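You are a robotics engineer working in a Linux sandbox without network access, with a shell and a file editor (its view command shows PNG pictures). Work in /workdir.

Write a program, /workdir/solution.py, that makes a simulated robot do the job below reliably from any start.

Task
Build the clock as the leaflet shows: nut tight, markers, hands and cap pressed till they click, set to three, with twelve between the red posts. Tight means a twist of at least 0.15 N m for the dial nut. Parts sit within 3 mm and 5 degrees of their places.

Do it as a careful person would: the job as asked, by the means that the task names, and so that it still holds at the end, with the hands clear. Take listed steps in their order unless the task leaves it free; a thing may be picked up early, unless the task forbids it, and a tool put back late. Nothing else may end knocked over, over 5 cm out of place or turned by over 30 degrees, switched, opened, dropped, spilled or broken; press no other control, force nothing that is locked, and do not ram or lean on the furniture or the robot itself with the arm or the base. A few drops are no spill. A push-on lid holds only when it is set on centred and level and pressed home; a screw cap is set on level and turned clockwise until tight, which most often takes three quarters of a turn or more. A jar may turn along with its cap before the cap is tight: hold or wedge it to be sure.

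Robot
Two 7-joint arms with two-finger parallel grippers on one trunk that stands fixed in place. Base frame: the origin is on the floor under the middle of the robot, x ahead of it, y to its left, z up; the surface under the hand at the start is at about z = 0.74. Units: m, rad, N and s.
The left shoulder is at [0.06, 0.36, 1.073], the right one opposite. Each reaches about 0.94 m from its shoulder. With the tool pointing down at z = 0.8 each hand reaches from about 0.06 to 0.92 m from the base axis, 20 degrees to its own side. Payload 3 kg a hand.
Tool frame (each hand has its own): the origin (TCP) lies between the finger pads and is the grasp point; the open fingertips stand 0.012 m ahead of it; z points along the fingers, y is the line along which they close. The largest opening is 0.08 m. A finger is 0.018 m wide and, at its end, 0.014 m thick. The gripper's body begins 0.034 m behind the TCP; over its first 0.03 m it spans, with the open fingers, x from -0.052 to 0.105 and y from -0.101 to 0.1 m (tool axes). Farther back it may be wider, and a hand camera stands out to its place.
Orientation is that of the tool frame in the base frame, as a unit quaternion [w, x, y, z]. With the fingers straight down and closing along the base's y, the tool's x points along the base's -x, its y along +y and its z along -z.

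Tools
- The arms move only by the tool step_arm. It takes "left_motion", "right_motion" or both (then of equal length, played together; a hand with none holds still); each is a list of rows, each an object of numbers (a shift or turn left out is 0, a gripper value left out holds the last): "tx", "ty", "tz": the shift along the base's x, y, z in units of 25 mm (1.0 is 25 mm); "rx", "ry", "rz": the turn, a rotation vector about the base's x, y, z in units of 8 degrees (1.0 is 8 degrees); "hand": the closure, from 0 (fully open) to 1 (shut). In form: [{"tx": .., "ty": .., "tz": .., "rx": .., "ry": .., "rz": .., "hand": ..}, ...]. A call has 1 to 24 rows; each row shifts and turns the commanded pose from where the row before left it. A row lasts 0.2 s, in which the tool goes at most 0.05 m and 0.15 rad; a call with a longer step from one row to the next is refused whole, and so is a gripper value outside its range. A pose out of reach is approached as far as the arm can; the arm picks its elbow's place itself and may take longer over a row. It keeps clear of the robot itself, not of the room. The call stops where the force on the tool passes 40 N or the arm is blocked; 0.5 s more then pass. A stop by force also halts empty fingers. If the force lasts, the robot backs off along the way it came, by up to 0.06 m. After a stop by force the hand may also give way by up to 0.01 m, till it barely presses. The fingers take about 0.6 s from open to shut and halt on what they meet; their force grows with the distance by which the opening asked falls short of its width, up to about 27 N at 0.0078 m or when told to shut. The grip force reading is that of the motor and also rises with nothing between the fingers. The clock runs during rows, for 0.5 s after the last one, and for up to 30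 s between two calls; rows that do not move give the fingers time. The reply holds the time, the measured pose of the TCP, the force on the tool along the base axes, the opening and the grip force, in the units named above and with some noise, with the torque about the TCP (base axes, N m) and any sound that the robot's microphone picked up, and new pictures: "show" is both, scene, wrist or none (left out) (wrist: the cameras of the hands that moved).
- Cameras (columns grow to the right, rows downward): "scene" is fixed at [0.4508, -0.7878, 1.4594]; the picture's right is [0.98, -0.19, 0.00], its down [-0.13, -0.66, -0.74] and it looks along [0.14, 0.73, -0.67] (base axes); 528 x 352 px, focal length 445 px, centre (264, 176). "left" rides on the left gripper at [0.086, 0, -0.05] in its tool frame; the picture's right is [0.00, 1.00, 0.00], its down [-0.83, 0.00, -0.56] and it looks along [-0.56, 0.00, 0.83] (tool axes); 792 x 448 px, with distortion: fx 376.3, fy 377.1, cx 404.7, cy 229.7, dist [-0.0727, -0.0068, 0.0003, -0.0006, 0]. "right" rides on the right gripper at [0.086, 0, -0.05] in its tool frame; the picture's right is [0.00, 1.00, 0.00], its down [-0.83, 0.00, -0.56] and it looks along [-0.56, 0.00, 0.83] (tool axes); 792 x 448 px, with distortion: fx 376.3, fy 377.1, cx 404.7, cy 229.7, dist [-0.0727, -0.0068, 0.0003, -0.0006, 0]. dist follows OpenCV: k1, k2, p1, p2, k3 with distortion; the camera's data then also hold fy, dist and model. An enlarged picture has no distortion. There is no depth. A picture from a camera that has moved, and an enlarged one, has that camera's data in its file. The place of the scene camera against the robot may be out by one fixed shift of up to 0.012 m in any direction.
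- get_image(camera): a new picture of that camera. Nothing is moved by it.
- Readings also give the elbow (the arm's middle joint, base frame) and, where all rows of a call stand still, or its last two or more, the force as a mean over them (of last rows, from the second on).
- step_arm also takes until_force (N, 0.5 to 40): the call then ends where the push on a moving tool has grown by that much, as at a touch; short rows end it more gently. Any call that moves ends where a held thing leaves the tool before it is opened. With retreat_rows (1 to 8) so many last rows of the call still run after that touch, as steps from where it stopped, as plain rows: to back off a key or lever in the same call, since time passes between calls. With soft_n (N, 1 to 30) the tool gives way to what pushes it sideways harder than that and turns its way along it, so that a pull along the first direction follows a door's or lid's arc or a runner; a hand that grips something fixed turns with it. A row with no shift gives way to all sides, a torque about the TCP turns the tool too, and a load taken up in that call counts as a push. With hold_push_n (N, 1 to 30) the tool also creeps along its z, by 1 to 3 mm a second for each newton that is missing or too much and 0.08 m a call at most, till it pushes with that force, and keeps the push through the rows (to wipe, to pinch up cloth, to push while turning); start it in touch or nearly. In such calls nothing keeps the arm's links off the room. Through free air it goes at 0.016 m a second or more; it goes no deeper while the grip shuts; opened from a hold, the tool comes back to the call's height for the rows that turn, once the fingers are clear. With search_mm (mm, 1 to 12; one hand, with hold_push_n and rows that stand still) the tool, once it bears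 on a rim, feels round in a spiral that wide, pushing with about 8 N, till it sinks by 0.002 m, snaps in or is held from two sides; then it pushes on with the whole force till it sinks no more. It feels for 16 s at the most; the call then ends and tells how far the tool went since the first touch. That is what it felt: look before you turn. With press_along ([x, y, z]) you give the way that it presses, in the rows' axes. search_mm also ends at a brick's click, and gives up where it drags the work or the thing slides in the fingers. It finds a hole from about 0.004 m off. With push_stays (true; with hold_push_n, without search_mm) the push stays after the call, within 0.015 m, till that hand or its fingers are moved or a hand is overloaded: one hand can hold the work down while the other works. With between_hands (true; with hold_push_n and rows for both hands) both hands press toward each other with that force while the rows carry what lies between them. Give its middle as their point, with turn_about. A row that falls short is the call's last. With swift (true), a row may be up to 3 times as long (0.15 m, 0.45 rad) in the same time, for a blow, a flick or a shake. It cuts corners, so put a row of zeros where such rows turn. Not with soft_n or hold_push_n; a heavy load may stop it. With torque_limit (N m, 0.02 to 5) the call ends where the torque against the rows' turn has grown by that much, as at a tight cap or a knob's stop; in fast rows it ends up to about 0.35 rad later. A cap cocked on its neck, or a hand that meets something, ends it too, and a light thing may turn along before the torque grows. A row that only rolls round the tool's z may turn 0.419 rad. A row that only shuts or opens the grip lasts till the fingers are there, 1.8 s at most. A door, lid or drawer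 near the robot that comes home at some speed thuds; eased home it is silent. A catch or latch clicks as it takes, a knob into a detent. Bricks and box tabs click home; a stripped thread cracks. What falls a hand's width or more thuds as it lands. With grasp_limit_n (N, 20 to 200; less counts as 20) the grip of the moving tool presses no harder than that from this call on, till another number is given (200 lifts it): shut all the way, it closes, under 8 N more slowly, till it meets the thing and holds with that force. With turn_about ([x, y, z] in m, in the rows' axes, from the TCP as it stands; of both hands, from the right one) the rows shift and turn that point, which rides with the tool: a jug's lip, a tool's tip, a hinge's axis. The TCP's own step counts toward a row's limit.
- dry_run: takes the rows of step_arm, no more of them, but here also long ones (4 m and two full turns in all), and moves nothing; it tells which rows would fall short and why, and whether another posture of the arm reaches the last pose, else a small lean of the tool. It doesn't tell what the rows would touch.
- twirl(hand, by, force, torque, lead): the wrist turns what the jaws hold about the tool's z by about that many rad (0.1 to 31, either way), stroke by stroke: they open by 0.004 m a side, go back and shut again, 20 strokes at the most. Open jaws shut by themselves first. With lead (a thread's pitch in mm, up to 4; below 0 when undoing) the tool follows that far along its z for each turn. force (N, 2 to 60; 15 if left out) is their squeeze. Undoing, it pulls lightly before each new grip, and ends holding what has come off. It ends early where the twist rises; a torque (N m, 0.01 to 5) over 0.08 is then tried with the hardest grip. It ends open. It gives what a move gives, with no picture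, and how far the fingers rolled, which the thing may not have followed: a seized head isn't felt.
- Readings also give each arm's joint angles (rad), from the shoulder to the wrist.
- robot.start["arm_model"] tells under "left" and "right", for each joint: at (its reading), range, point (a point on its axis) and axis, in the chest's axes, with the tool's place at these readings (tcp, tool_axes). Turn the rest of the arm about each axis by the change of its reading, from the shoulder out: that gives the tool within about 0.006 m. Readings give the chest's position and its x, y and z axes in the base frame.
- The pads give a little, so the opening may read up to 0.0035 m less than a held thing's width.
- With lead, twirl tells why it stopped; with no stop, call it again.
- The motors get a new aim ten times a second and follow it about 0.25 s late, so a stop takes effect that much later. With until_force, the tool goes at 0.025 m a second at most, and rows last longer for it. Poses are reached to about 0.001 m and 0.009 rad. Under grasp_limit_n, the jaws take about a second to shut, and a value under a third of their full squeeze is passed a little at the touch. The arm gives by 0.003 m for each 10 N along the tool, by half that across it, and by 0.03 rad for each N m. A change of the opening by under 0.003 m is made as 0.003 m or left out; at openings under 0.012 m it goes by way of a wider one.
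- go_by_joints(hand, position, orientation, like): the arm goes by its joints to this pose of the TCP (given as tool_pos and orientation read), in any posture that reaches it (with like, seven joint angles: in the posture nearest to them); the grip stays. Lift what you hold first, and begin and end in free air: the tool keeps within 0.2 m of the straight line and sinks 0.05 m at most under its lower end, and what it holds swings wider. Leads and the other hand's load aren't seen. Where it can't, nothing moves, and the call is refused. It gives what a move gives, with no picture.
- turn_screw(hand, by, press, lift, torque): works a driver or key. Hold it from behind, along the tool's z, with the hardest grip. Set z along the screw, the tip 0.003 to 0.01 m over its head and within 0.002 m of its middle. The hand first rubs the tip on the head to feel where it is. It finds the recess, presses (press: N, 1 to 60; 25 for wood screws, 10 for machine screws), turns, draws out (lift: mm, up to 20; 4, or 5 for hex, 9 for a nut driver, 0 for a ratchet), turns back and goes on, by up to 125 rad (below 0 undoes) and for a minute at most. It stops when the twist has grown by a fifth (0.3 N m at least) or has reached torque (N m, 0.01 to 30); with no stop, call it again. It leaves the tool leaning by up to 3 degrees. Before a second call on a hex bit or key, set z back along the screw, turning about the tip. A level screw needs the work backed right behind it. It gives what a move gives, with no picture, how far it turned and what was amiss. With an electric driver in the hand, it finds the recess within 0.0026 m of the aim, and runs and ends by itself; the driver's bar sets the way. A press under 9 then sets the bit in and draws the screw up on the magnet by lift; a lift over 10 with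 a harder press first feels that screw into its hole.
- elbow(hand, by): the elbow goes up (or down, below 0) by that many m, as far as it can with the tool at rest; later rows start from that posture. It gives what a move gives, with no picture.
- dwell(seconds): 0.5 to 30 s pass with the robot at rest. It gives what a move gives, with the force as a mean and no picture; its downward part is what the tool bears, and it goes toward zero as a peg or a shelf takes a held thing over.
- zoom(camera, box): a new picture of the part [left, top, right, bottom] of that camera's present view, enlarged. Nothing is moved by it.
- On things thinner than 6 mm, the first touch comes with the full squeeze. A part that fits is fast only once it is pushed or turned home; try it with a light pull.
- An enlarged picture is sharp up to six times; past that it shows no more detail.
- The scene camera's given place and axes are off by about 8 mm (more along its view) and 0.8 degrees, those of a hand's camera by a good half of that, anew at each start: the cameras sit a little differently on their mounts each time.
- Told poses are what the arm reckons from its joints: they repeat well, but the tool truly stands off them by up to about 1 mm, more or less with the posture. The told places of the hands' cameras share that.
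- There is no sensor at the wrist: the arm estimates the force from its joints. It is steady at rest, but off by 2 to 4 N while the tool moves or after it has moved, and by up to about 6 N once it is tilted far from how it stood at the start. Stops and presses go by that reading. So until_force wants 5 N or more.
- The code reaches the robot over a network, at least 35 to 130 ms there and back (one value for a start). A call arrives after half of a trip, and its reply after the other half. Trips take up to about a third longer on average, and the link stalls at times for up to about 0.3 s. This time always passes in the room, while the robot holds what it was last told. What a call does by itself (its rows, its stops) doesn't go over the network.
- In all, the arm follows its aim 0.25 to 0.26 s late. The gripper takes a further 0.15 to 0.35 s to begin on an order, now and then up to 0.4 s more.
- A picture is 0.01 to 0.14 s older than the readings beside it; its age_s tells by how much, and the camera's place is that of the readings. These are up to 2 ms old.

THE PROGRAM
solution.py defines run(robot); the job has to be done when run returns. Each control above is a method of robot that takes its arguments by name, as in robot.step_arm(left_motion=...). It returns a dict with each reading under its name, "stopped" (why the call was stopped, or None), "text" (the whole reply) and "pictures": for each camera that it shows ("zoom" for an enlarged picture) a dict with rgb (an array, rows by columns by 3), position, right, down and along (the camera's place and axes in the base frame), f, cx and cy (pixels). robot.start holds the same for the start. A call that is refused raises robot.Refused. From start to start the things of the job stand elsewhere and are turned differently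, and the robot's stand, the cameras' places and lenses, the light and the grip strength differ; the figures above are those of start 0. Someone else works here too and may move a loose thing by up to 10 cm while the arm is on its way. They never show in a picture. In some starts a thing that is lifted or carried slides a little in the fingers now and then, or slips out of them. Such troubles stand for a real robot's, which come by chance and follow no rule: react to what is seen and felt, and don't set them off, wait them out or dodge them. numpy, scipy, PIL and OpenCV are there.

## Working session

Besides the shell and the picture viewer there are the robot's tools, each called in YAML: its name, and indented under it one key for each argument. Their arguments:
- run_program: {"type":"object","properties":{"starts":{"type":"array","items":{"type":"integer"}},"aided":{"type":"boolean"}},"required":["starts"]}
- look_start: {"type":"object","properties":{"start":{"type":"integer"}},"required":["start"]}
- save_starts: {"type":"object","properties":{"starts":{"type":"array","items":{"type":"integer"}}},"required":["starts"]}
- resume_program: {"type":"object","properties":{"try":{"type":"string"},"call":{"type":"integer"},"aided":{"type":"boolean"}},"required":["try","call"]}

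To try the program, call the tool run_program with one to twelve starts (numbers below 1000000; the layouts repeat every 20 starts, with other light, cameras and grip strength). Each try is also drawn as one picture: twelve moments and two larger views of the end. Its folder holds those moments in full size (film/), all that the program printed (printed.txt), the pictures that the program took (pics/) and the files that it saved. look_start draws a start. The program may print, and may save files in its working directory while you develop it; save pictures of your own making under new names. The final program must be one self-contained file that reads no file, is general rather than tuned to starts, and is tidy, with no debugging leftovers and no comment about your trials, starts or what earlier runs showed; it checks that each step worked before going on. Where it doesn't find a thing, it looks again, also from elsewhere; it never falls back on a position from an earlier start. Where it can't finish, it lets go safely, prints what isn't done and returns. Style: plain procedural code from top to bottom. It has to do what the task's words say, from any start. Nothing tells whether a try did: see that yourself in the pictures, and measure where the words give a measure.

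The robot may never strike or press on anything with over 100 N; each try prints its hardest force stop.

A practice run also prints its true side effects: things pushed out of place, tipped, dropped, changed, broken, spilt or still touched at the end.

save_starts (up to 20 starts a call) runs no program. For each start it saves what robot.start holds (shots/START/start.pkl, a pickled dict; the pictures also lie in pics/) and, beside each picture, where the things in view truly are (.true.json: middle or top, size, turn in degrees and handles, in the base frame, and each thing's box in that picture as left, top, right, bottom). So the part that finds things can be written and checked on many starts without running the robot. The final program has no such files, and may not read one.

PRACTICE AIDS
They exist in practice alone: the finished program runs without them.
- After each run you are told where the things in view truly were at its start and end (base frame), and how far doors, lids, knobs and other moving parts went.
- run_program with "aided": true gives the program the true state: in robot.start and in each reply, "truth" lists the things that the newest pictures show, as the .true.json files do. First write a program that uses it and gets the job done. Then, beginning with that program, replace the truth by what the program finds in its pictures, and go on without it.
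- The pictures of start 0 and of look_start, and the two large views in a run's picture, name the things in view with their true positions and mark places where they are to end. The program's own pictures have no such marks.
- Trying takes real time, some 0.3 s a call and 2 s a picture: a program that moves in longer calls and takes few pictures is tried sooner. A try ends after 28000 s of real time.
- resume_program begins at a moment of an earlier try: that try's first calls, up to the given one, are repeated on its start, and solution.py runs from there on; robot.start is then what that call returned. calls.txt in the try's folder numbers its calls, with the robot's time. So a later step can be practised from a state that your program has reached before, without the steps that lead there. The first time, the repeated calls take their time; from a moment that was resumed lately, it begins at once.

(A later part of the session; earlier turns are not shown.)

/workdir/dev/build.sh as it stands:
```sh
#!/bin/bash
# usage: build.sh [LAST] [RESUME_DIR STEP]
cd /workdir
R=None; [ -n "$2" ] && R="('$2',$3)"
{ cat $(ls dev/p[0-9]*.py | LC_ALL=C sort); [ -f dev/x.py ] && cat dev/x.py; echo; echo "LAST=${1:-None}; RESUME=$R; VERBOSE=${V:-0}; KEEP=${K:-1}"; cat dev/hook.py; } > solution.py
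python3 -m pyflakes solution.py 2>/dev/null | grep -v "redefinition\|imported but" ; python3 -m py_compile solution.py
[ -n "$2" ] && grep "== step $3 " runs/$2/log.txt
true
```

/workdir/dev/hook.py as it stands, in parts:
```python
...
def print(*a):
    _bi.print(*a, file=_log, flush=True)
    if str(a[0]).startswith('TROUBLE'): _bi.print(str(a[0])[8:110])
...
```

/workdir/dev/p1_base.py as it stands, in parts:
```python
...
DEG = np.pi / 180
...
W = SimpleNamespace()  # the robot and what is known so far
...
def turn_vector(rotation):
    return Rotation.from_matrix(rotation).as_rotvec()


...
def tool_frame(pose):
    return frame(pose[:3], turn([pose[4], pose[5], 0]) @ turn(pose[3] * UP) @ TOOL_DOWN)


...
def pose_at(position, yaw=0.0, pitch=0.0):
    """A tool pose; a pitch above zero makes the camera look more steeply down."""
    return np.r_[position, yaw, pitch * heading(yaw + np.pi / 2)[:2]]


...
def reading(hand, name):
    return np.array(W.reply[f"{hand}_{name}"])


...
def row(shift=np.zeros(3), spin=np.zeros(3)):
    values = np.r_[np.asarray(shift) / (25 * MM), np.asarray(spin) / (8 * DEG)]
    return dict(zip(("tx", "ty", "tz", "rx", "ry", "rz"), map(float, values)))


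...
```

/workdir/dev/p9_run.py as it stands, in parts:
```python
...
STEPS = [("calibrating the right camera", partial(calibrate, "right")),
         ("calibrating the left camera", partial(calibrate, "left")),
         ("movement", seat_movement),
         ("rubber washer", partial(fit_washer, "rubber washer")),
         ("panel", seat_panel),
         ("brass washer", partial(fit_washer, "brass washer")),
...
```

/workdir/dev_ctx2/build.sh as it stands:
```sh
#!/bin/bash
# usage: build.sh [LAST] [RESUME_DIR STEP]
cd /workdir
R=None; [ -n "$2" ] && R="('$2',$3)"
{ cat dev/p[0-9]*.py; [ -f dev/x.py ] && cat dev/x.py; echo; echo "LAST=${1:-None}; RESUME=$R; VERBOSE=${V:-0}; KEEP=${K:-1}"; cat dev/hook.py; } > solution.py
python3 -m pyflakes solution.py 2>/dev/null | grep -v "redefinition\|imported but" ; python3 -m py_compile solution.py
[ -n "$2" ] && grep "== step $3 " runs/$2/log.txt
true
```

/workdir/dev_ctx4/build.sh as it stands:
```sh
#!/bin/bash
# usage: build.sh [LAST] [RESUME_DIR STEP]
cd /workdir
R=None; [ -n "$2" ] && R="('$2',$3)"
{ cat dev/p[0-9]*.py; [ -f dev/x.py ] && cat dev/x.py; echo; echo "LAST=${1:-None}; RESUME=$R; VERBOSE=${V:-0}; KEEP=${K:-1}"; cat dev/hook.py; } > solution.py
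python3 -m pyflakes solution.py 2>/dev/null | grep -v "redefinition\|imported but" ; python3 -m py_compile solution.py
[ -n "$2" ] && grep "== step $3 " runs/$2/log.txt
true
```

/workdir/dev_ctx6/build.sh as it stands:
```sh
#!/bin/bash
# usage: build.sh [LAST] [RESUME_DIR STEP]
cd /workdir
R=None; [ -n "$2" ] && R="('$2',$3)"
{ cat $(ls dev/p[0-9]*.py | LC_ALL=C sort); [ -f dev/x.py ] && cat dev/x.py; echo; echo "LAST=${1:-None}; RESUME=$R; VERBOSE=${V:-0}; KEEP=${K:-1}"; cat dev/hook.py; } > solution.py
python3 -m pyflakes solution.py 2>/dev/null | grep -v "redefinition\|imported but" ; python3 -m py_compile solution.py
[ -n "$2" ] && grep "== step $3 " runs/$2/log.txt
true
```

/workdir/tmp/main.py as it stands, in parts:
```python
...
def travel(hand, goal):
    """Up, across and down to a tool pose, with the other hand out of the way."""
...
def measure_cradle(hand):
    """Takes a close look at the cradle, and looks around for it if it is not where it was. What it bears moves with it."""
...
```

run_program:
  starts: [35,36,37,38,39,41,47,50]

```text
start 35: the program ran to its end; ended at 587 s after 525 calls; force stops 0; side effects: none; picture: runs/029_start35/film.png
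truly, at the start (base frame, m): clock cradle middle [0.603, -0.171, 0.772], turned 88.0 degrees; clock movement middle [0.477, -0.346, 0.779], turned -90.0 degrees; rubber washer middle [0.622, 0.212, 0.758], turned -86.0 degrees; poured panel middle [0.638, -0.405, 0.792], turned -90.0 degrees; brass washer middle [0.626, 0.158, 0.757], turned -86.0 degrees; dial nut middle [0.63, 0.103, 0.753], turned -86.0 degrees; large marker middle [0.468, 0.201, 0.761], turned -86.0 degrees; small marker middle [0.511, 0.204, 0.761], turned -86.0 degrees; small marker middle [0.515, 0.158, 0.761], turned -86.0 degrees; large marker middle [0.471, 0.155, 0.761], turned -86.0 degrees; small marker middle [0.518, 0.112, 0.761], turned -86.0 degrees; small marker middle [0.521, 0.067, 0.761], turned -86.0 degrees; large marker middle [0.474, 0.109, 0.761], turned -86.0 degrees; small marker middle [0.555, 0.207, 0.761], turned -86.0 degrees; small marker middle [0.559, 0.161, 0.761], turned -86.0 degrees; large marker middle [0.477, 0.064, 0.761], turned -86.0 degrees
truly, at the end (base frame, m): clock cradle middle [0.603, -0.171, 0.772], turned 88.0 degrees; clock movement middle [0.594, -0.171, 0.804], turned 88.0 degrees; rubber washer middle [0.604, -0.171, 0.792], turned -61.0 degrees; poured panel middle [0.638, -0.405, 0.792], turned -90.0 degrees; brass washer middle [0.626, 0.158, 0.757], turned -86.0 degrees; dial nut middle [0.63, 0.103, 0.753], turned -86.0 degrees; large marker middle [0.468, 0.201, 0.761], turned -86.0 degrees; small marker middle [0.511, 0.204, 0.761], turned -86.0 degrees; small marker middle [0.515, 0.158, 0.761], turned -86.0 degrees; large marker middle [0.471, 0.155, 0.761], turned -86.0 degrees; small marker middle [0.518, 0.112, 0.761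], turned -86.0 degrees; small marker middle [0.521, 0.067, 0.761], turned -86.0 degrees; large marker middle [0.474, 0.109, 0.761], turned -86.0 degrees; small marker middle [0.555, 0.207, 0.761], turned -86.0 degrees; small marker middle [0.559, 0.161, 0.761], turned -86.0 degrees; large marker middle [0.477, 0.064, 0.761], turned -86.0 degrees
rubber washer: the rubber washer does not lie flat in its place
rubber washer: the rubber washer was not found
rubber washer: the rubber washer was not found
rubber washer: the rubber washer was not found
rubber washer: the rubber washer was not found
rubber washer: the rubber washer was not found
GAVE UP rubber washer

start 36: the program ran to its end; ended at 640 s after 597 calls; force stops 0; side effects: none; picture: runs/029_start36/film.png
truly, at the start (base frame, m): clock cradle middle [0.523, -0.06, 0.772], turned -171.0 degrees; clock movement middle [0.442, -0.298, 0.779], turned -100.0 degrees; rubber washer middle [0.56, 0.264, 0.758], turned -90.0 degrees; poured panel middle [0.59, -0.385, 0.792], turned -100.0 degrees; brass washer middle [0.56, 0.21, 0.757], turned -90.0 degrees; dial nut middle [0.56, 0.155, 0.753], turned -90.0 degrees; large marker middle [0.405, 0.264, 0.761], turned -90.0 degrees; small marker middle [0.449, 0.264, 0.761], turned -90.0 degrees; small marker middle [0.449, 0.218, 0.761], turned -90.0 degrees; large marker middle [0.405, 0.218, 0.761], turned -90.0 degrees; small marker middle [0.449, 0.172, 0.761], turned -90.0 degrees; small marker middle [0.449, 0.126, 0.761], turned -90.0 degrees; large marker middle [0.405, 0.172, 0.761], turned -90.0 degrees; small marker middle [0.493, 0.264, 0.761], turned -90.0 degrees; small marker middle [0.493, 0.218, 0.761], turned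 -90.0 degrees; large marker middle [0.405, 0.126, 0.761], turned -90.0 degrees
truly, at the end (base frame, m): clock cradle middle [0.523, -0.06, 0.772], turned -171.0 degrees; clock movement middle [0.524, -0.069, 0.804], turned -171.0 degrees; rubber washer middle [0.523, -0.059, 0.792], turned -86.0 degrees; poured panel middle [0.59, -0.385, 0.792], turned -100.0 degrees; brass washer middle [0.56, 0.21, 0.757], turned -90.0 degrees; dial nut middle [0.56, 0.155, 0.753], turned -90.0 degrees; large marker middle [0.405, 0.264, 0.761], turned -90.0 degrees; small marker middle [0.449, 0.264, 0.761], turned -90.0 degrees; small marker middle [0.449, 0.218, 0.761], turned -90.0 degrees; large marker middle [0.405, 0.218, 0.761], turned -90.0 degrees; small marker middle [0.449, 0.172, 0.761], turned -90.0 degrees; small marker middle [0.449, 0.126, 0.761], turned -90.0 degrees; large marker middle [0.405, 0.172, 0.761], turned -90.0 degrees; small marker middle [0.493, 0.264, 0.761], turned -90.0 degrees; small marker middle [0.493, 0.218, 0.761], turned -90.0 degrees; large marker middle [0.405, 0.126, 0.761], turned -90.0 degrees
rubber washer: the rubber washer does not lie flat in its place
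rubber washer: the rubber washer was not found
rubber washer: the rubber washer was not found
rubber washer: the rubber washer was not found
rubber washer: the rubber washer was not found
rubber washer: the rubber washer was not found
GAVE UP rubber washer

start 37: the program ran to its end; ended at 801 s after 754 calls; force stops 0; side effects: none; picture: runs/029_start37/film.png
truly, at the start (base frame, m): clock cradle middle [0.627, 0.01, 0.772], turned -89.0 degrees; clock movement middle [0.462, -0.237, 0.779], turned -77.0 degrees; rubber washer middle [0.61, 0.314, 0.758], turned -90.0 degrees; poured panel middle [0.632, -0.258, 0.792], turned -77.0 degrees; brass washer middle [0.61, 0.26, 0.757], turned -90.0 degrees; dial nut middle [0.61, 0.205, 0.753], turned -90.0 degrees; large marker middle [0.455, 0.314, 0.761], turned -90.0 degrees; small marker middle [0.499, 0.314, 0.761], turned -90.0 degrees; small marker middle [0.499, 0.268, 0.761], turned -90.0 degrees; large marker middle [0.455, 0.268, 0.761], turned -90.0 degrees; small marker middle [0.499, 0.222, 0.761], turned -90.0 degrees; small marker middle [0.499, 0.176, 0.761], turned -90.0 degrees; large marker middle [0.455, 0.222, 0.761], turned -90.0 degrees; small marker middle [0.543, 0.314, 0.761], turned -90.0 degrees; small marker middle [0.543, 0.268, 0.761], turned -90.0 degrees; large marker middle [0.455, 0.176, 0.761], turned -90.0 degrees
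truly, at the end (base frame, m): clock cradle middle [0.627, 0.01, 0.772], turned -89.0 degrees; clock movement middle [0.637, 0.01, 0.804], turned -89.0 degrees; rubber washer middle [0.628, 0.009, 0.792], turned -87.0 degrees; poured panel middle [0.632, -0.258, 0.792], turned -77.0 degrees; brass washer middle [0.61, 0.26, 0.757], turned -90.0 degrees; dial nut middle [0.61, 0.205, 0.753], turned -90.0 degrees; large marker middle [0.455, 0.314, 0.761], turned -90.0 degrees; small marker middle [0.499, 0.314, 0.761], turned -90.0 degrees; small marker middle [0.499, 0.268, 0.761], turned -90.0 degrees; large marker middle [0.455, 0.268, 0.761], turned -90.0 degrees; small marker middle [0.499, 0.222, 0.761], turned -90.0 degrees; small marker middle [0.499, 0.176, 0.761], turned -90.0 degrees; large marker middle [0.455, 0.222, 0.761], turned -90.0 degrees; small marker middle [0.543, 0.314, 0.761], turned -90.0 degrees; small marker middle [0.543, 0.268, 0.761], turned -90.0 degrees; large marker middle [0.455, 0.176, 0.761], turned -90.0 degrees
rubber washer: the rubber washer does not lie flat in its place
rubber washer: the rubber washer was not found
rubber washer: the rubber washer was not found
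rubber washer: the rubber washer was not found
rubber washer: the rubber washer was not found
rubber washer: the rubber washer was not found
GAVE UP rubber washer

start 38: the program ran to its end; ended at 606 s after 585 calls; force stops 0; side effects: none; picture: runs/029_start38/film.png
truly, at the start (base frame, m): clock cradle middle [0.572, -0.076, 0.772], turned 103.0 degrees; clock movement middle [0.439, -0.326, 0.779], turned -21.0 degrees; rubber washer middle [0.622, 0.247, 0.758], turned -91.0 degrees; poured panel middle [0.633, -0.341, 0.792], turned -81.0 degrees; brass washer middle [0.621, 0.193, 0.757], turned -91.0 degrees; dial nut middle [0.62, 0.138, 0.753], turned -91.0 degrees; large marker middle [0.467, 0.25, 0.761], turned -91.0 degrees; small marker middle [0.511, 0.249, 0.761], turned -91.0 degrees; small marker middle [0.51, 0.203, 0.761], turned -91.0 degrees; large marker middle [0.466, 0.204, 0.761], turned -91.0 degrees; small marker middle [0.509, 0.157, 0.761], turned -91.0 degrees; small marker middle [0.508, 0.111, 0.761], turned -91.0 degrees; large marker middle [0.465, 0.158, 0.761], turned -91.0 degrees; small marker middle [0.555, 0.248, 0.761], turned -91.0 degrees; small marker middle [0.554, 0.202, 0.761], turned -91.0 degrees; large marker middle [0.464, 0.112, 0.761], turned -91.0 degrees
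truly, at the end (base frame, m): clock cradle middle [0.572, -0.076, 0.772], turned 103.0 degrees; clock movement middle [0.563, -0.079, 0.804], turned 103.0 degrees; rubber washer middle [0.573, -0.077, 0.792], turned -90.0 degrees; poured panel middle [0.633, -0.341, 0.792], turned -81.0 degrees; brass washer middle [0.621, 0.193, 0.757], turned -91.0 degrees; dial nut middle [0.62, 0.138, 0.753], turned -91.0 degrees; large marker middle [0.467, 0.25, 0.761], turned -91.0 degrees; small marker middle [0.511, 0.249, 0.761], turned -91.0 degrees; small marker middle [0.51, 0.203, 0.761], turned -91.0 degrees; large marker middle [0.466, 0.204, 0.761], turned -91.0 degrees; small marker middle [0.509, 0.157, 0.761], turned -91.0 degrees; small marker middle [0.508, 0.111, 0.761], turned -91.0 degrees; large marker middle [0.465, 0.158, 0.761], turned -91.0 degrees; small marker middle [0.555, 0.248, 0.761], turned -91.0 degrees; small marker middle [0.554, 0.202, 0.761], turned -91.0 degrees; large marker middle [0.464, 0.112, 0.761], turned -91.0 degrees
rubber washer: the rubber washer does not lie flat in its place
rubber washer: the rubber washer was not found
rubber washer: the rubber washer was not found
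rubber washer: the rubber washer was not found
rubber washer: the rubber washer was not found
rubber washer: the rubber washer was not found
GAVE UP rubber washer

start 39: the program ran to its end; ended at 369 s after 283 calls; force stops 0; side effects: ck movement is still touched; picture: runs/029_start39/film.png
truly, at the start (base frame, m): clock cradle middle [0.49, -0.11, 0.772], turned -90.0 degrees; clock movement middle [0.345, -0.303, 0.779], turned -4.0 degrees; rubber washer middle [0.533, 0.217, 0.758], turned -91.0 degrees; poured panel middle [0.534, -0.396, 0.792], turned -96.0 degrees; brass washer middle [0.532, 0.163, 0.757], turned -91.0 degrees; dial nut middle [0.532, 0.108, 0.753], turned -91.0 degrees; small marker middle [0.422, 0.218, 0.761], turned -91.0 degrees; small marker middle [0.422, 0.172, 0.761], turned -91.0 degrees; large marker middle [0.378, 0.173, 0.761], turned -91.0 degrees; small marker middle [0.421, 0.126, 0.761], turned -91.0 degrees; small marker middle [0.42, 0.08, 0.761], turned -91.0 degrees; large marker middle [0.377, 0.127, 0.761], turned -91.0 degrees; small marker middle [0.466, 0.218, 0.761], turned -91.0 degrees; small marker middle [0.466, 0.172, 0.761], turned -91.0 degrees; large marker middle [0.376, 0.081, 0.761], turned -91.0 degrees; small marker middle [0.465, 0.126, 0.761], turned -91.0 degrees
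truly, at the end (base frame, m): clock cradle middle [0.49, -0.11, 0.772], turned -90.0 degrees; clock movement middle [0.367, -0.433, 1.017], turned -50.0 degrees; rubber washer middle [0.533, 0.217, 0.758], turned -91.0 degrees; poured panel middle [0.534, -0.396, 0.792], turned -96.0 degrees; brass washer middle [0.532, 0.163, 0.757], turned -91.0 degrees; dial nut middle [0.532, 0.108, 0.753], turned -91.0 degrees; large marker middle [0.378, 0.219, 0.761], turned -91.0 degrees; small marker middle [0.422, 0.218, 0.761], turned -91.0 degrees; small marker middle [0.422, 0.172, 0.761], turned -91.0 degrees; large marker middle [0.378, 0.173, 0.761], turned -91.0 degrees; small marker middle [0.421, 0.126, 0.761], turned -91.0 degrees; small marker middle [0.42, 0.08, 0.761], turned -91.0 degrees; large marker middle [0.377, 0.127, 0.761], turned -91.0 degrees; small marker middle [0.466, 0.218, 0.761], turned -91.0 degrees; small marker middle [0.466, 0.172, 0.761], turned -91.0 degrees; large marker middle [0.376, 0.081, 0.761], turned -91.0 degrees
movement: the movement could not be gripped
movement: the movement could not be gripped
movement: the movement could not be gripped
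movement: the movement could not be gripped
movement: the movement could not be gripped
movement: the movement could not be gripped
GAVE UP movement

start 41: the program ran to its end; ended at 553 s after 548 calls; force stops 0; side effects: none; picture: runs/029_start41/film.png
truly, at the start (base frame, m): clock cradle middle [0.484, -0.016, 0.772], turned 10.0 degrees; clock movement middle [0.415, -0.238, 0.779], turned -87.0 degrees; rubber washer middle [0.548, 0.3, 0.758], turned -91.0 degrees; poured panel middle [0.586, -0.303, 0.792], turned -86.0 degrees; brass washer middle [0.547, 0.246, 0.757], turned -91.0 degrees; dial nut middle [0.546, 0.191, 0.753], turned -91.0 degrees; large marker middle [0.393, 0.303, 0.761], turned -91.0 degrees; small marker middle [0.437, 0.302, 0.761], turned -91.0 degrees; small marker middle [0.436, 0.256, 0.761], turned -91.0 degrees; large marker middle [0.392, 0.257, 0.761], turned -91.0 degrees; small marker middle [0.436, 0.21, 0.761], turned -91.0 degrees; small marker middle [0.435, 0.164, 0.761], turned -91.0 degrees; large marker middle [0.392, 0.211, 0.761], turned -91.0 degrees; small marker middle [0.481, 0.301, 0.761], turned -91.0 degrees; small marker middle [0.48, 0.255, 0.761], turned -91.0 degrees; large marker middle [0.391, 0.165, 0.761], turned -91.0 degrees
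truly, at the end (base frame, m): clock cradle middle [0.484, -0.016, 0.772], turned 10.0 degrees; clock movement middle [0.482, -0.006, 0.804], turned 10.0 degrees; rubber washer middle [0.484, -0.016, 0.792], turned -91.0 degrees; poured panel middle [0.586, -0.303, 0.792], turned -86.0 degrees; brass washer middle [0.547, 0.246, 0.757], turned -91.0 degrees; dial nut middle [0.546, 0.191, 0.753], turned -91.0 degrees; large marker middle [0.393, 0.303, 0.761], turned -91.0 degrees; small marker middle [0.437, 0.302, 0.761], turned -91.0 degrees; small marker middle [0.436, 0.256, 0.761], turned -91.0 degrees; large marker middle [0.392, 0.257, 0.761], turned -91.0 degrees; small marker middle [0.436, 0.21, 0.761], turned -91.0 degrees; small marker middle [0.435, 0.164, 0.761], turned -91.0 degrees; large marker middle [0.392, 0.211, 0.761], turned -91.0 degrees; small marker middle [0.481, 0.301, 0.761], turned -91.0 degrees; small marker middle [0.48, 0.255, 0.761], turned -91.0 degrees; large marker middle [0.391, 0.165, 0.761], turned -91.0 degrees
rubber washer: the rubber washer does not lie flat in its place
rubber washer: the rubber washer was not found
rubber washer: the rubber washer was not found
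rubber washer: the rubber washer was not found
rubber washer: the rubber washer was not found
rubber washer: the rubber washer was not found
GAVE UP rubber washer

start 47: the program ran to its end; ended at 578 s after 471 calls; force stops 0; side effects: none; picture: runs/029_start47/film.png
truly, at the start (base frame, m): clock cradle middle [0.57, -0.124, 0.772], turned -85.0 degrees; clock movement middle [0.432, -0.5, 0.77], turned -105.0 degrees; rubber washer middle [0.608, 0.214, 0.758], turned -90.0 degrees; poured panel middle [0.632, -0.361, 0.792], turned -91.0 degrees; brass washer middle [0.608, 0.16, 0.757], turned -90.0 degrees; dial nut middle [0.616, 0.118, 0.753], turned 17.0 degrees; large marker middle [0.453, 0.213, 0.761], turned -90.0 degrees; small marker middle [0.497, 0.213, 0.761], turned -90.0 degrees; small marker middle [0.497, 0.167, 0.761], turned -90.0 degrees; large marker middle [0.453, 0.167, 0.761], turned -90.0 degrees; small marker middle [0.497, 0.121, 0.761], turned -90.0 degrees; small marker middle [0.497, 0.075, 0.761], turned -90.0 degrees; large marker middle [0.453, 0.121, 0.761], turned -90.0 degrees; small marker middle [0.541, 0.213, 0.761], turned -90.0 degrees; small marker middle [0.541, 0.167, 0.761], turned -90.0 degrees; large marker middle [0.453, 0.075, 0.761], turned -90.0 degrees
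truly, at the end (base frame, m): clock cradle middle [0.562, -0.123, 0.772], turned -85.0 degrees; clock movement middle [0.572, -0.122, 0.804], turned -85.0 degrees; rubber washer middle [0.562, -0.123, 0.792], turned -88.0 degrees; poured panel middle [0.632, -0.361, 0.792], turned -91.0 degrees; brass washer middle [0.608, 0.16, 0.757], turned -90.0 degrees; dial nut middle [0.616, 0.118, 0.753], turned 17.0 degrees; large marker middle [0.453, 0.213, 0.761], turned -90.0 degrees; small marker middle [0.497, 0.213, 0.761], turned -90.0 degrees; small marker middle [0.497, 0.167, 0.761], turned -90.0 degrees; large marker middle [0.453, 0.167, 0.761], turned -90.0 degrees; small marker middle [0.497, 0.121, 0.761], turned -90.0 degrees; small marker middle [0.497, 0.075, 0.761], turned -90.0 degrees; large marker middle [0.453, 0.121, 0.761], turned -90.0 degrees; small marker middle [0.541, 0.213, 0.761], turned -90.0 degrees; small marker middle [0.541, 0.167, 0.761], turned -90.0 degrees; large marker middle [0.453, 0.075, 0.761], turned -90.0 degrees
rubber washer: the rubber washer does not go on
rubber washer: the rubber washer does not go on
rubber washer: the rubber washer does not lie flat in its place
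rubber washer: the rubber washer was not found
rubber washer: the rubber washer was not found
rubber washer: the rubber washer was not found
GAVE UP rubber washer

start 50: the program ran to its end; ended at 350 s after 268 calls; force stops 0; side effects: none; picture: runs/029_start50/film.png
truly, at the start (base frame, m): clock cradle middle [0.512, -0.119, 0.772], turned 91.0 degrees; clock movement middle [0.336, -0.294, 0.779], turned -50.0 degrees; rubber washer middle [0.54, 0.207, 0.758], turned -97.0 degrees; poured panel middle [0.532, -0.365, 0.792], turned -92.0 degrees; brass washer middle [0.534, 0.153, 0.757], turned -97.0 degrees; dial nut middle [0.544, 0.098, 0.753], turned 121.0 degrees; large marker middle [0.387, 0.225, 0.761], turned -97.0 degrees; small marker middle [0.43, 0.22, 0.761], turned -97.0 degrees; small marker middle [0.425, 0.174, 0.761], turned -97.0 degrees; large marker middle [0.381, 0.179, 0.761], turned -97.0 degrees; small marker middle [0.42, 0.129, 0.761], turned -97.0 degrees; small marker middle [0.414, 0.083, 0.761], turned -97.0 degrees; large marker middle [0.376, 0.134, 0.761], turned -97.0 degrees; small marker middle [0.474, 0.215, 0.761], turned -97.0 degrees; small marker middle [0.469, 0.169, 0.761], turned -97.0 degrees; large marker middle [0.37, 0.088, 0.761], turned -97.0 degrees
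truly, at the end (base frame, m): clock cradle middle [0.512, -0.119, 0.772], turned 91.0 degrees; clock movement middle [0.502, -0.119, 0.804], turned 91.0 degrees; rubber washer middle [0.54, 0.207, 0.758], turned -97.0 degrees; poured panel middle [0.532, -0.365, 0.792], turned -92.0 degrees; brass washer middle [0.534, 0.153, 0.757], turned -97.0 degrees; dial nut middle [0.544, 0.098, 0.753], turned 121.0 degrees; large marker middle [0.387, 0.225, 0.761], turned -97.0 degrees; small marker middle [0.43, 0.22, 0.761], turned -97.0 degrees; small marker middle [0.425, 0.174, 0.761], turned -97.0 degrees; large marker middle [0.381, 0.179, 0.761], turned -97.0 degrees; small marker middle [0.42, 0.129, 0.761], turned -97.0 degrees; small marker middle [0.414, 0.083, 0.761], turned -97.0 degrees; large marker middle [0.376, 0.134, 0.761], turned -97.0 degrees; small marker middle [0.474, 0.215, 0.761], turned -97.0 degrees; small marker middle [0.469, 0.169, 0.761], turned -97.0 degrees; large marker middle [0.37, 0.088, 0.761], turned -97.0 degrees
movement: the right hand fell short of its goal
movement: the right hand fell short of its goal
movement: the right hand fell short of its goal
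movement: the right hand fell short of its goal
movement: the right hand fell short of its goal
movement: the cradle is not where it was
GAVE UP movement
```

```bash
cd /workdir; cat > dev/st.sh <<'E'
st () { awk -v a="== step $2 " -v b="== step $(( $2 + 1 )) " 'index($0,a){on=1} index($0,b){on=0} on' /workdir/runs/$1/log.txt; }
E
. dev/st.sh; st 029_start39 2 | head -32 | cut -c1-200; echo ......; st 029_start39 2 | tail -14 | cut -c1-200; echo; st 029_start50 2 | head -36 | cut -c1-260
```

```text
== step 2 movement call 58 real 48 elbow y 0.39
  #59 t73 step_arm 9  l [ 499.   349.8 1199.2] F[-1.  1. -0.] w80.1 
  #60 t77 go_by_joints 0 [-0.01 -0.38  0.02  2.14  0.01  1.38  0.01] l [ 500.   350.4 1200.2] F[-2. -1.  1.] w80.1 
  #61 t80 step_arm 10  r [ 476.2 -109.7  949.1] F[ 0. -1. -0.] w80.1 
  #62 t82 step_arm 1  r [ 476.1 -108.5  960.4] F[-0. -0. -1.] w80.1 
  #63 t83 go_by_joints 0 [0.41 0.09 0.09 2.23 0.14 1.06 0.42] r [ 476.4 -109.2  959.9] F[ 0. -1. -1.] w80.1 
  #64 t84 step_arm 1  r [ 476.3 -109.2  949.3] F[ 0. -0. -2.] w80.1 
   cradle [ 490.11 -109.88  739.66] -0.3 0.96
  #67 t90 step_arm 8  r [ 336.2 -306.9  882.3] F[ 0. -0. -1.] w80.1 
  #68 t90 step_arm 2  r [ 336.5 -307.3  960.5] F[-1.  0. -0.] w80.1 
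  #69 t92 go_by_joints 0 [ 0.11 -0.68  0.06  3.    0.14  0.87  0.85] r [ 336.5 -306.2  959.6] F[-1. -0. -1.] w80.1 
  #70 t94 step_arm 2  r [ 336.5 -306.8  882.2] F[-1. -1. -0.] w80.1 
  #73 t96 step_arm 2  r [ 336.3 -321.   882. ] F[ 0. -1. -1.] w80.1 
  #74 t97 step_arm 2  r [ 335.6 -320.7  960.3] F[ 0. -2. -1.] w80.1 
  #75 t99 go_by_joints 0 [ 0.13 -0.67  0.04  2.99 -0.03  0.9  -0.61] r [ 336.  -320.3  959.5] F[0. 0. 0.] w80.1 
  #76 t101 step_arm 2  r [ 335.7 -321.3  882.3] F[ 0. -2.  0.] w80.1 
   movement [ 343.8  -312.98  748.35] [-0.01 -0.05 85.57] 0.91
  #79 t104 step_arm 1{'hand': 0.675}  r [ 335.5 -321.5  882.1] F[ 1. -1.  0.] w26.0 
  #80 t105 step_arm 2  r [ 343.9 -312.5  827.9] F[ 2. -0.  0.] w26.0 
  #83 t110 step_arm 16 {'until_force': 6.0} r [ 343.8 -312.5  811. ] F[ 1. -1. -1.] w26.0 
  #84 t111 step_arm 1{'hand': 1.0}  r [ 343.6 -312.7  810.6] F[ 1. -1.  0.] w1.7 
TROUBLE movement: the movement could not be gripped
  #86 t114 step_arm 1{'hand': 0.90375}  r [ 343.6 -312.7  810.6] F[ 1. -1. -0.] w7.5 
  #87 t115 step_arm 2  r [ 344.4 -313.3  880.1] F[-0. -1. -1.] w7.5 
  #88 t117 step_arm 6  r [ 359.5 -439.1 1050.3] F[ 1.  0. -1.] w7.5 
  #89 t118 step_arm 1  r [ 359.4 -439.1 1050.2] F[ 0. -0. -1.] w7.5 
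  #90 t120 go_by_joints 0 [-0.45 -0.77  0.18  2.8   0.14  1.1  -0.38] r [ 360.4 -439.9 1050.4] F[ 1.  0. -0.] w7.5 
  #91 t121 step_arm 1  r [ 360.3 -440.  1050.4] F[ 1.  0. -0.] w7.5 
  #92 t124 step_arm 14  l [ 477.1 -104.1  946.8] F[-2. -0.  0.] w80.1 
  #93 t125 step_arm 1  l [ 477.  -103.7  960.6] F[-2.  1.  1.] w80.1 
  #94 t126 go_by_joints 0 [0.69 0.45 0.11 1.72 0.15 1.17 0.73] l [ 476.8 -103.9  959.9] F[ 0. -1.  0.] w80.1 
  #95 t127 step_arm 1  l [ 477.2 -104.1  946.4] F[-1.  0.  3.] w80.1 
......
  #267 t346 step_arm 2  r [ 335.9 -316.9  959.6] F[ 0. -2. -1.] w7.5 
  #268 t349 go_by_joints 0 [ 0.14 -0.68  0.05  2.99 -0.02  0.9  -0.59] r [ 335.7 -316.6  959.8] F[-1. -2. -0.] w7.5 
  #269 t350 step_arm 2  r [ 335.9 -316.9  881.7] F[ 0. -0.  0.] w7.5 
   movement [ 342.04 -309.34  748.51] [ 0.01 -0.15 85.65] 0.91
  #272 t354 step_arm 1{'hand': 0.675}  r [ 335.9 -317.   882. ] F[ 0. -0.  0.] w26.4 
  #273 t355 step_arm 2  r [ 342.  -309.9  828.3] F[-0. -1.  0.] w26.4 
  #276 t360 step_arm 16 {'until_force': 6.0} r [ 341.6 -309.5  811.8] F[0. 1. 0.] w26.4 
  #277 t361 step_arm 1{'hand': 1.0}  r [ 341.7 -309.6  811.8] F[1. 1. 0.] w1.7 
TROUBLE movement: the movement could not be gripped
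  #278 t362 step_arm 3  r [ 341.8 -309.9  909.3] F[-0. -0.  0.] w1.7 
  #279 t364 step_arm 6  r [ 359.8 -439.9 1049. ] F[ 1. -1.  1.] w1.7 
  #280 t365 step_arm 1  r [ 360.  -439.7 1048.8] F[ 0. -1.  2.] w1.7 
  #281 t367 go_by_joints 0 [-0.45 -0.77  0.18  2.8   0.14  1.1  -0.38] r [ 359.9 -440.  1049.7] F[-0. -2.  1.] w1.7 
  #282 t368 step_arm 1  r [ 359.7 -440.  1049.8] F[-0. -2.  1.] w1.7 

== step 2 movement call 58 real 48 elbow y 0.39
  #59 t72 step_arm 10  l [ 499.8  350.7 1200.9] F[ 1. -1. -1.] w80.1 
  #60 t76 go_by_joints 0 [ 0.01 -0.38  0.01  2.14  0.01  1.38  0.02] l [ 499.9  350.3 1200.4] F[ 1. -1. -0.] w80.1 
  #61 t79 step_arm 10  r [ 495.1 -117.4  948.7] F[ 0.  1. -2.] w80.1 
  #62 t81 step_arm 1  r [ 494.6 -116.   960. ] F[-1.  1. -3.] w80.1 
  #63 t82 go_by_joints 0 [0.41 0.12 0.06 2.19 0.13 1.07 0.4 ] r [ 494.7 -116.3  959.8] F[ 1.  0. -2.] w80.1 
  #64 t83 step_arm 1  r [ 494.7 -116.2  948.7] F[ 1.  0. -0.] w80.1 
   cradle [ 511.73 -118.06  739.98] -178.5 0.95
  #67 t88 step_arm 8  r [ 319.1 -291.3  880.5] F[ 0. -1.  0.] w80.1 
  #68 t89 step_arm 2  r [ 319.7 -290.9  960.4] F[ 1. -0. -3.] w80.1 
  #69 t91 go_by_joints 0 [ 0.14 -0.74  0.1   3.03  0.18  0.91  0.89] r [ 320.  -291.4  960.8] F[-0.  1. -2.] w80.1 
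  #70 t92 step_arm 2  r [ 319.5 -290.5  881.9] F[ 1. -2. -2.] w80.1 
  #73 t94 step_arm 2  r [ 317.4 -311.1  880.4] F[ 0.  1. -1.] w80.1 
  #74 t95 step_arm 2  r [ 316.7 -310.3  959.7] F[-0. -1. -4.] w80.1 
  #75 t98 go_by_joints 0 [ 0.45 -0.78 -0.29  3.02 -0.3   0.97 -0.36] r [ 317.4 -310.2  960.3] F[ 1. -3. -1.] w80.1 
  #76 t99 step_arm 2  r [ 316.4 -310.9  880.7] F[-0. -0.  0.] w80.1 
   movement [ 329.68 -300.7   747.96] [-0.08 -0.06 39.98] 0.79
  #79 t103 step_arm 1{'hand': 0.675}  r [ 316.7 -310.8  881. ] F[ 0.  0. -1.] w26.4 
  #80 t104 step_arm 1  r [ 324.  -305.2  880.8] F[-2. -1. -1.] w26.4 right hand out of reach, approached as far as the arm can: row 1 (row 1: the arm would meet the robot's body; short by 0.007 m and 0.035 rad)
TROUBLE movement: the right hand fell short of its goal
  #82 t107 step_arm 6  r [ 359.7 -440.4 1049.8] F[ 0. -0. -2.] w26.4 
  #83 t108 step_arm 1  r [ 359.8 -440.2 1050. ] F[ 0. -0. -2.] w26.4 
  #84 t110 go_by_joints 0 [-0.48 -0.77  0.21  2.8   0.17  1.11 -0.4 ] r [ 360.2 -439.9 1049.9] F[ 2. -1.  1.] w26.4 
  #85 t111 step_arm 1  r [ 360.2 -439.9 1050. ] F[ 1. -1.  1.] w26.4 
  #86 t114 step_arm 14  l [ 494.4 -120.7  950.9] F[-0. -1.  0.] w80.1 
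  #87 t115 step_arm 1  l [ 494.2 -120.4  960.5] F[-0. -1. -1.] w80.1 
  #88 t116 go_by_joints 0 [0.71 0.52 0.09 1.6  0.15 1.21 0.73] l [ 494.6 -120.8  960.2] F[-1.  0.  1.] w80.1 
  #89 t117 step_arm 1  l [ 494.3 -121.3  950.9] F[-0.  0. -1.] w80.1 
   cradle [ 511.07 -118.47  740.71] -178.7 0.96
  #92 t122 step_arm 14  l [ 499.4  350.2 1199.5] F[1. 0. 0.] w80.1 
  #93 t124 step_arm 6  r [ 510.1 -300.1 1080.5] F[ 0. -2. -1.] w26.4 
  #94 t125 step_arm 1  r [ 510.3 -300.2 1080.1] F[ 0. -1. -1.] w26.4 
  #95 t126 go_by_joints 0 [ 0.1  -0.05  0.01  2.06  0.04  1.51  0.1 ] r [ 510.3 -300.5 1080. ] F[-1. -0. -2.] w26.4 
  #96 t127 step_arm 1  r [ 510.2 -300.4 1080. ] F[-1. -0. -2.] w26.4 
  #102 t132 step_arm 7  r [ 320.1 -291.2  881.1] F[ 1.  0. -1.] w26.4 
  #103 t133 step_arm 2  r [ 319.9 -291.1  960.3] F[-1. -1. -1.] w26.4 
```

```bash
cd /workdir; grep -n "^ *8[0-4]\b" runs/029_start39/calls.txt | cut -c1-300; grep -h "  movement \[" runs/026_start*/log.txt runs/029*/log.txt | awk '{print $2,$3,$4}' | tr -d '[' | sort -n | head -5;  cat > dev/x.py <<'E'
def probe():
    hand = "right"
    print(W.reply["text"][-700:])
    print({k: v for k, v in W.reply.items() if k not in ("pictures", "text")}.keys())
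    for j in W.robot.start.get("arm_model", {}).get("right", {}).items() if 0 else (): print(j)
    measure_cradle(hand)
    for spot in ((0.344, -0.3125), (0.33, -0.30)):
      for yaw in (-135, -90, -45, 0, 45, 90, 135):
        travel(hand, pose_at((0.42, -0.31, 0.9), yaw * DEG))
        path = list(np.linspace(W.aim[hand], pose_at((*spot, 0.88), yaw * DEG), 4)[1:]) + [pose_at((*spot, z), yaw * DEG) for z in (0.85, 0.82, 0.80, 0.78, 0.76)]
        tools = [tool_frame(pose) for pose in [W.aim[hand], *path]]
        r = W.robot.r.dry_run(right_motion=[row(b[:3, 3] - a[:3, 3], turn_vector(b[:3, :3] @ a[:3, :3].T)) for a, b in zip(tools, tools[1:])])
        print("DRY", spot, yaw, reading(hand, "joint angles"), r["text"][:420].replace("\n", " | "), [k for k in r if k not in W.reply])
STEPS[2] = ("probe", probe)
E
dev/build.sh 3 029_start39 2
```

```text
80:80 105.2 s step_arm
81:81 106.2 s dwell
82:82 106.3 s zoom
83:83 110.2 s step_arm
84:84 111.3 s step_arm
 328.59 -301.39
 328.96 -299.89
 329.54 -300.49
 329.68 -300.7
 329.72 -300.51
== step 2 movement call 58 real 48 elbow y 0.39
```

resume_program:
  try: "029_start39"
  call: 58

```text
start 39: the program ran to its end; ended at 138 s after 56 calls; force stops 0; side effects: none; picture: runs/030_start39/film.png
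truly, at the start (base frame, m): clock cradle middle [0.49, -0.11, 0.772], turned -90.0 degrees; clock movement middle [0.345, -0.303, 0.779], turned -4.0 degrees; rubber washer middle [0.533, 0.217, 0.758], turned -91.0 degrees; poured panel middle [0.534, -0.396, 0.792], turned -96.0 degrees; brass washer middle [0.532, 0.163, 0.757], turned -91.0 degrees; dial nut middle [0.532, 0.108, 0.753], turned -91.0 degrees; small marker middle [0.422, 0.218, 0.761], turned -91.0 degrees; small marker middle [0.422, 0.172, 0.761], turned -91.0 degrees; large marker middle [0.378, 0.173, 0.761], turned -91.0 degrees; small marker middle [0.421, 0.126, 0.761], turned -91.0 degrees; small marker middle [0.42, 0.08, 0.761], turned -91.0 degrees; large marker middle [0.377, 0.127, 0.761], turned -91.0 degrees; small marker middle [0.466, 0.218, 0.761], turned -91.0 degrees; small marker middle [0.466, 0.172, 0.761], turned -91.0 degrees; large marker middle [0.376, 0.081, 0.761], turned -91.0 degrees; small marker middle [0.465, 0.126, 0.761], turned -91.0 degrees
truly, at the end (base frame, m): clock cradle middle [0.49, -0.11, 0.772], turned -90.0 degrees; clock movement middle [0.345, -0.303, 0.779], turned -4.0 degrees; rubber washer middle [0.533, 0.217, 0.758], turned -91.0 degrees; poured panel middle [0.534, -0.396, 0.792], turned -96.0 degrees; brass washer middle [0.532, 0.163, 0.757], turned -91.0 degrees; dial nut middle [0.532, 0.108, 0.753], turned -91.0 degrees; large marker middle [0.378, 0.219, 0.761], turned -91.0 degrees; small marker middle [0.422, 0.218, 0.761], turned -91.0 degrees; small marker middle [0.422, 0.172, 0.761], turned -91.0 degrees; large marker middle [0.378, 0.173, 0.761], turned -91.0 degrees; small marker middle [0.421, 0.126, 0.761], turned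 -91.0 degrees; small marker middle [0.42, 0.08, 0.761], turned -91.0 degrees; large marker middle [0.377, 0.127, 0.761], turned -91.0 degrees; small marker middle [0.466, 0.218, 0.761], turned -91.0 degrees; small marker middle [0.466, 0.172, 0.761], turned -91.0 degrees; large marker middle [0.376, 0.081, 0.761], turned -91.0 degrees
```

```bash
cd /workdir; ls dev; grep "^DRY" runs/030_start39/log.txt | cut -c1-330; cat dev/x.py; wc -l dev/p*.py
```

```text
ba.py
build.sh
collect.py
data.py
ed.py
geo.py
hook.py
l.sh
lib0.py
m.py
mont.py
p1_base.py
p2_vision.py
p3_find.py
p4_handle.py
p5_movement.py
p6_parts.py
p6b_mount.py
p7_panel.py
p9_run.py
s.sh
st.sh
t1.py
t10.py
t11.py
t12.py
t13.py
t14.py
t15.py
t16.py
t17.py
t18.py
t2.py
t3.py
t4.py
t5.py
t6.py
t7.py
t8.py
t9.py
th.py
util.py
x.py
DRY (0.344, -0.3125) -135 [-1.17 -1.12  1.45  2.72  1.27  1.21  1.64] every row is in reach ['every row is in reach']
DRY (0.344, -0.3125) -90 [-0.49 -0.27  0.7   2.82  0.33  0.55  1.47] every row is in reach ['every row is in reach']
DRY (0.344, -0.3125) -45 [ 0.09 -0.21  0.05  2.84  0.02  0.52  0.91] every row is in reach ['every row is in reach']
DRY (0.344, -0.3125) 0 [ 0.19 -0.21 -0.06  2.83 -0.02  0.52  0.15] every row is in reach ['every row is in reach']
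DRY (0.344, -0.3125) 45 [ 0.29 -0.22 -0.17  2.84 -0.07  0.52 -0.6 ] every row is in reach ['every row is in reach']
DRY (0.344, -0.3125) 90 [ 0.39 -0.22 -0.28  2.84 -0.12  0.52 -1.35] every row is in reach ['every row is in reach']
DRY (0.344, -0.3125) 135 [ 0.16 -0.21 -0.03  2.83 -0.01  0.52 -2.2 ] every row is in reach ['every row is in reach']
DRY (0.33, -0.3) -135 [-1.16 -1.12  1.45  2.72  1.27  1.21  1.64] every row is in reach ['every row is in reach']
DRY (0.33, -0.3) -90 [-0.49 -0.27  0.7   2.83  0.33  0.55  1.48] every row is in reach ['every row is in reach']
DRY (0.33, -0.3) -45 [ 0.1  -0.21  0.04  2.84  0.02  0.52  0.91] every row is in reach ['every row is in reach']
DRY (0.33, -0.3) 0 [ 0.2  -0.21 -0.07  2.84 -0.02  0.52  0.15] every row is in reach ['every row is in reach']
DRY (0.33, -0.3) 45 [ 0.3  -0.22 -0.18  2.84 -0.08  0.52 -0.59] every row is in reach ['every row is in reach']
DRY (0.33, -0.3) 90 [ 0.4  -0.22 -0.29  2.84 -0.13  0.52 -1.35] every row is in reach ['every row is in reach']
DRY (0.33, -0.3) 135 [ 0.17 -0.21 -0.03  2.84 -0.01  0.52 -2.21] every row is in reach ['every row is in reach']
def probe():
    hand = "right"
    print(W.reply["text"][-700:])
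    print({k: v for k, v in W.reply.items() if k not in ("pictures", "text")}.keys())
    for j in W.robot.start.get("arm_model", {}).get("right", {}).items() if 0 else (): print(j)
    measure_cradle(hand)
    for spot in ((0.344, -0.3125), (0.33, -0.30)):
      for yaw in (-135, -90, -45, 0, 45, 90, 135):
        travel(hand, pose_at((0.42, -0.31, 0.9), yaw * DEG))
        path = list(np.linspace(W.aim[hand], pose_at((*spot, 0.88), yaw * DEG), 4)[1:]) + [pose_at((*spot, z), yaw * DEG) for z in (0.85, 0.82, 0.80, 0.78, 0.76)]
        tools = [tool_frame(pose) for pose in [W.aim[hand], *path]]
        r = W.robot.r.dry_run(right_motion=[row(b[:3, 3] - a[:3, 3], turn_vector(b[:3, :3] @ a[:3, :3].T)) for a, b in zip(tools, tools[1:])])
        print("DRY", spot, yaw, reading(hand, "joint angles"), r["text"][:420].replace("\n", " | "), [k for k in r if k not in W.reply])
STEPS[2] = ("probe", probe)
   394 dev/p1_base.py
   322 dev/p2_vision.py
   234 dev/p3_find.py
   178 dev/p4_handle.py
   136 dev/p5_movement.py
   319 dev/p6_parts.py
   293 dev/p6b_mount.py
   192 dev/p7_panel.py
    91 dev/p9_run.py
  2159 total
```

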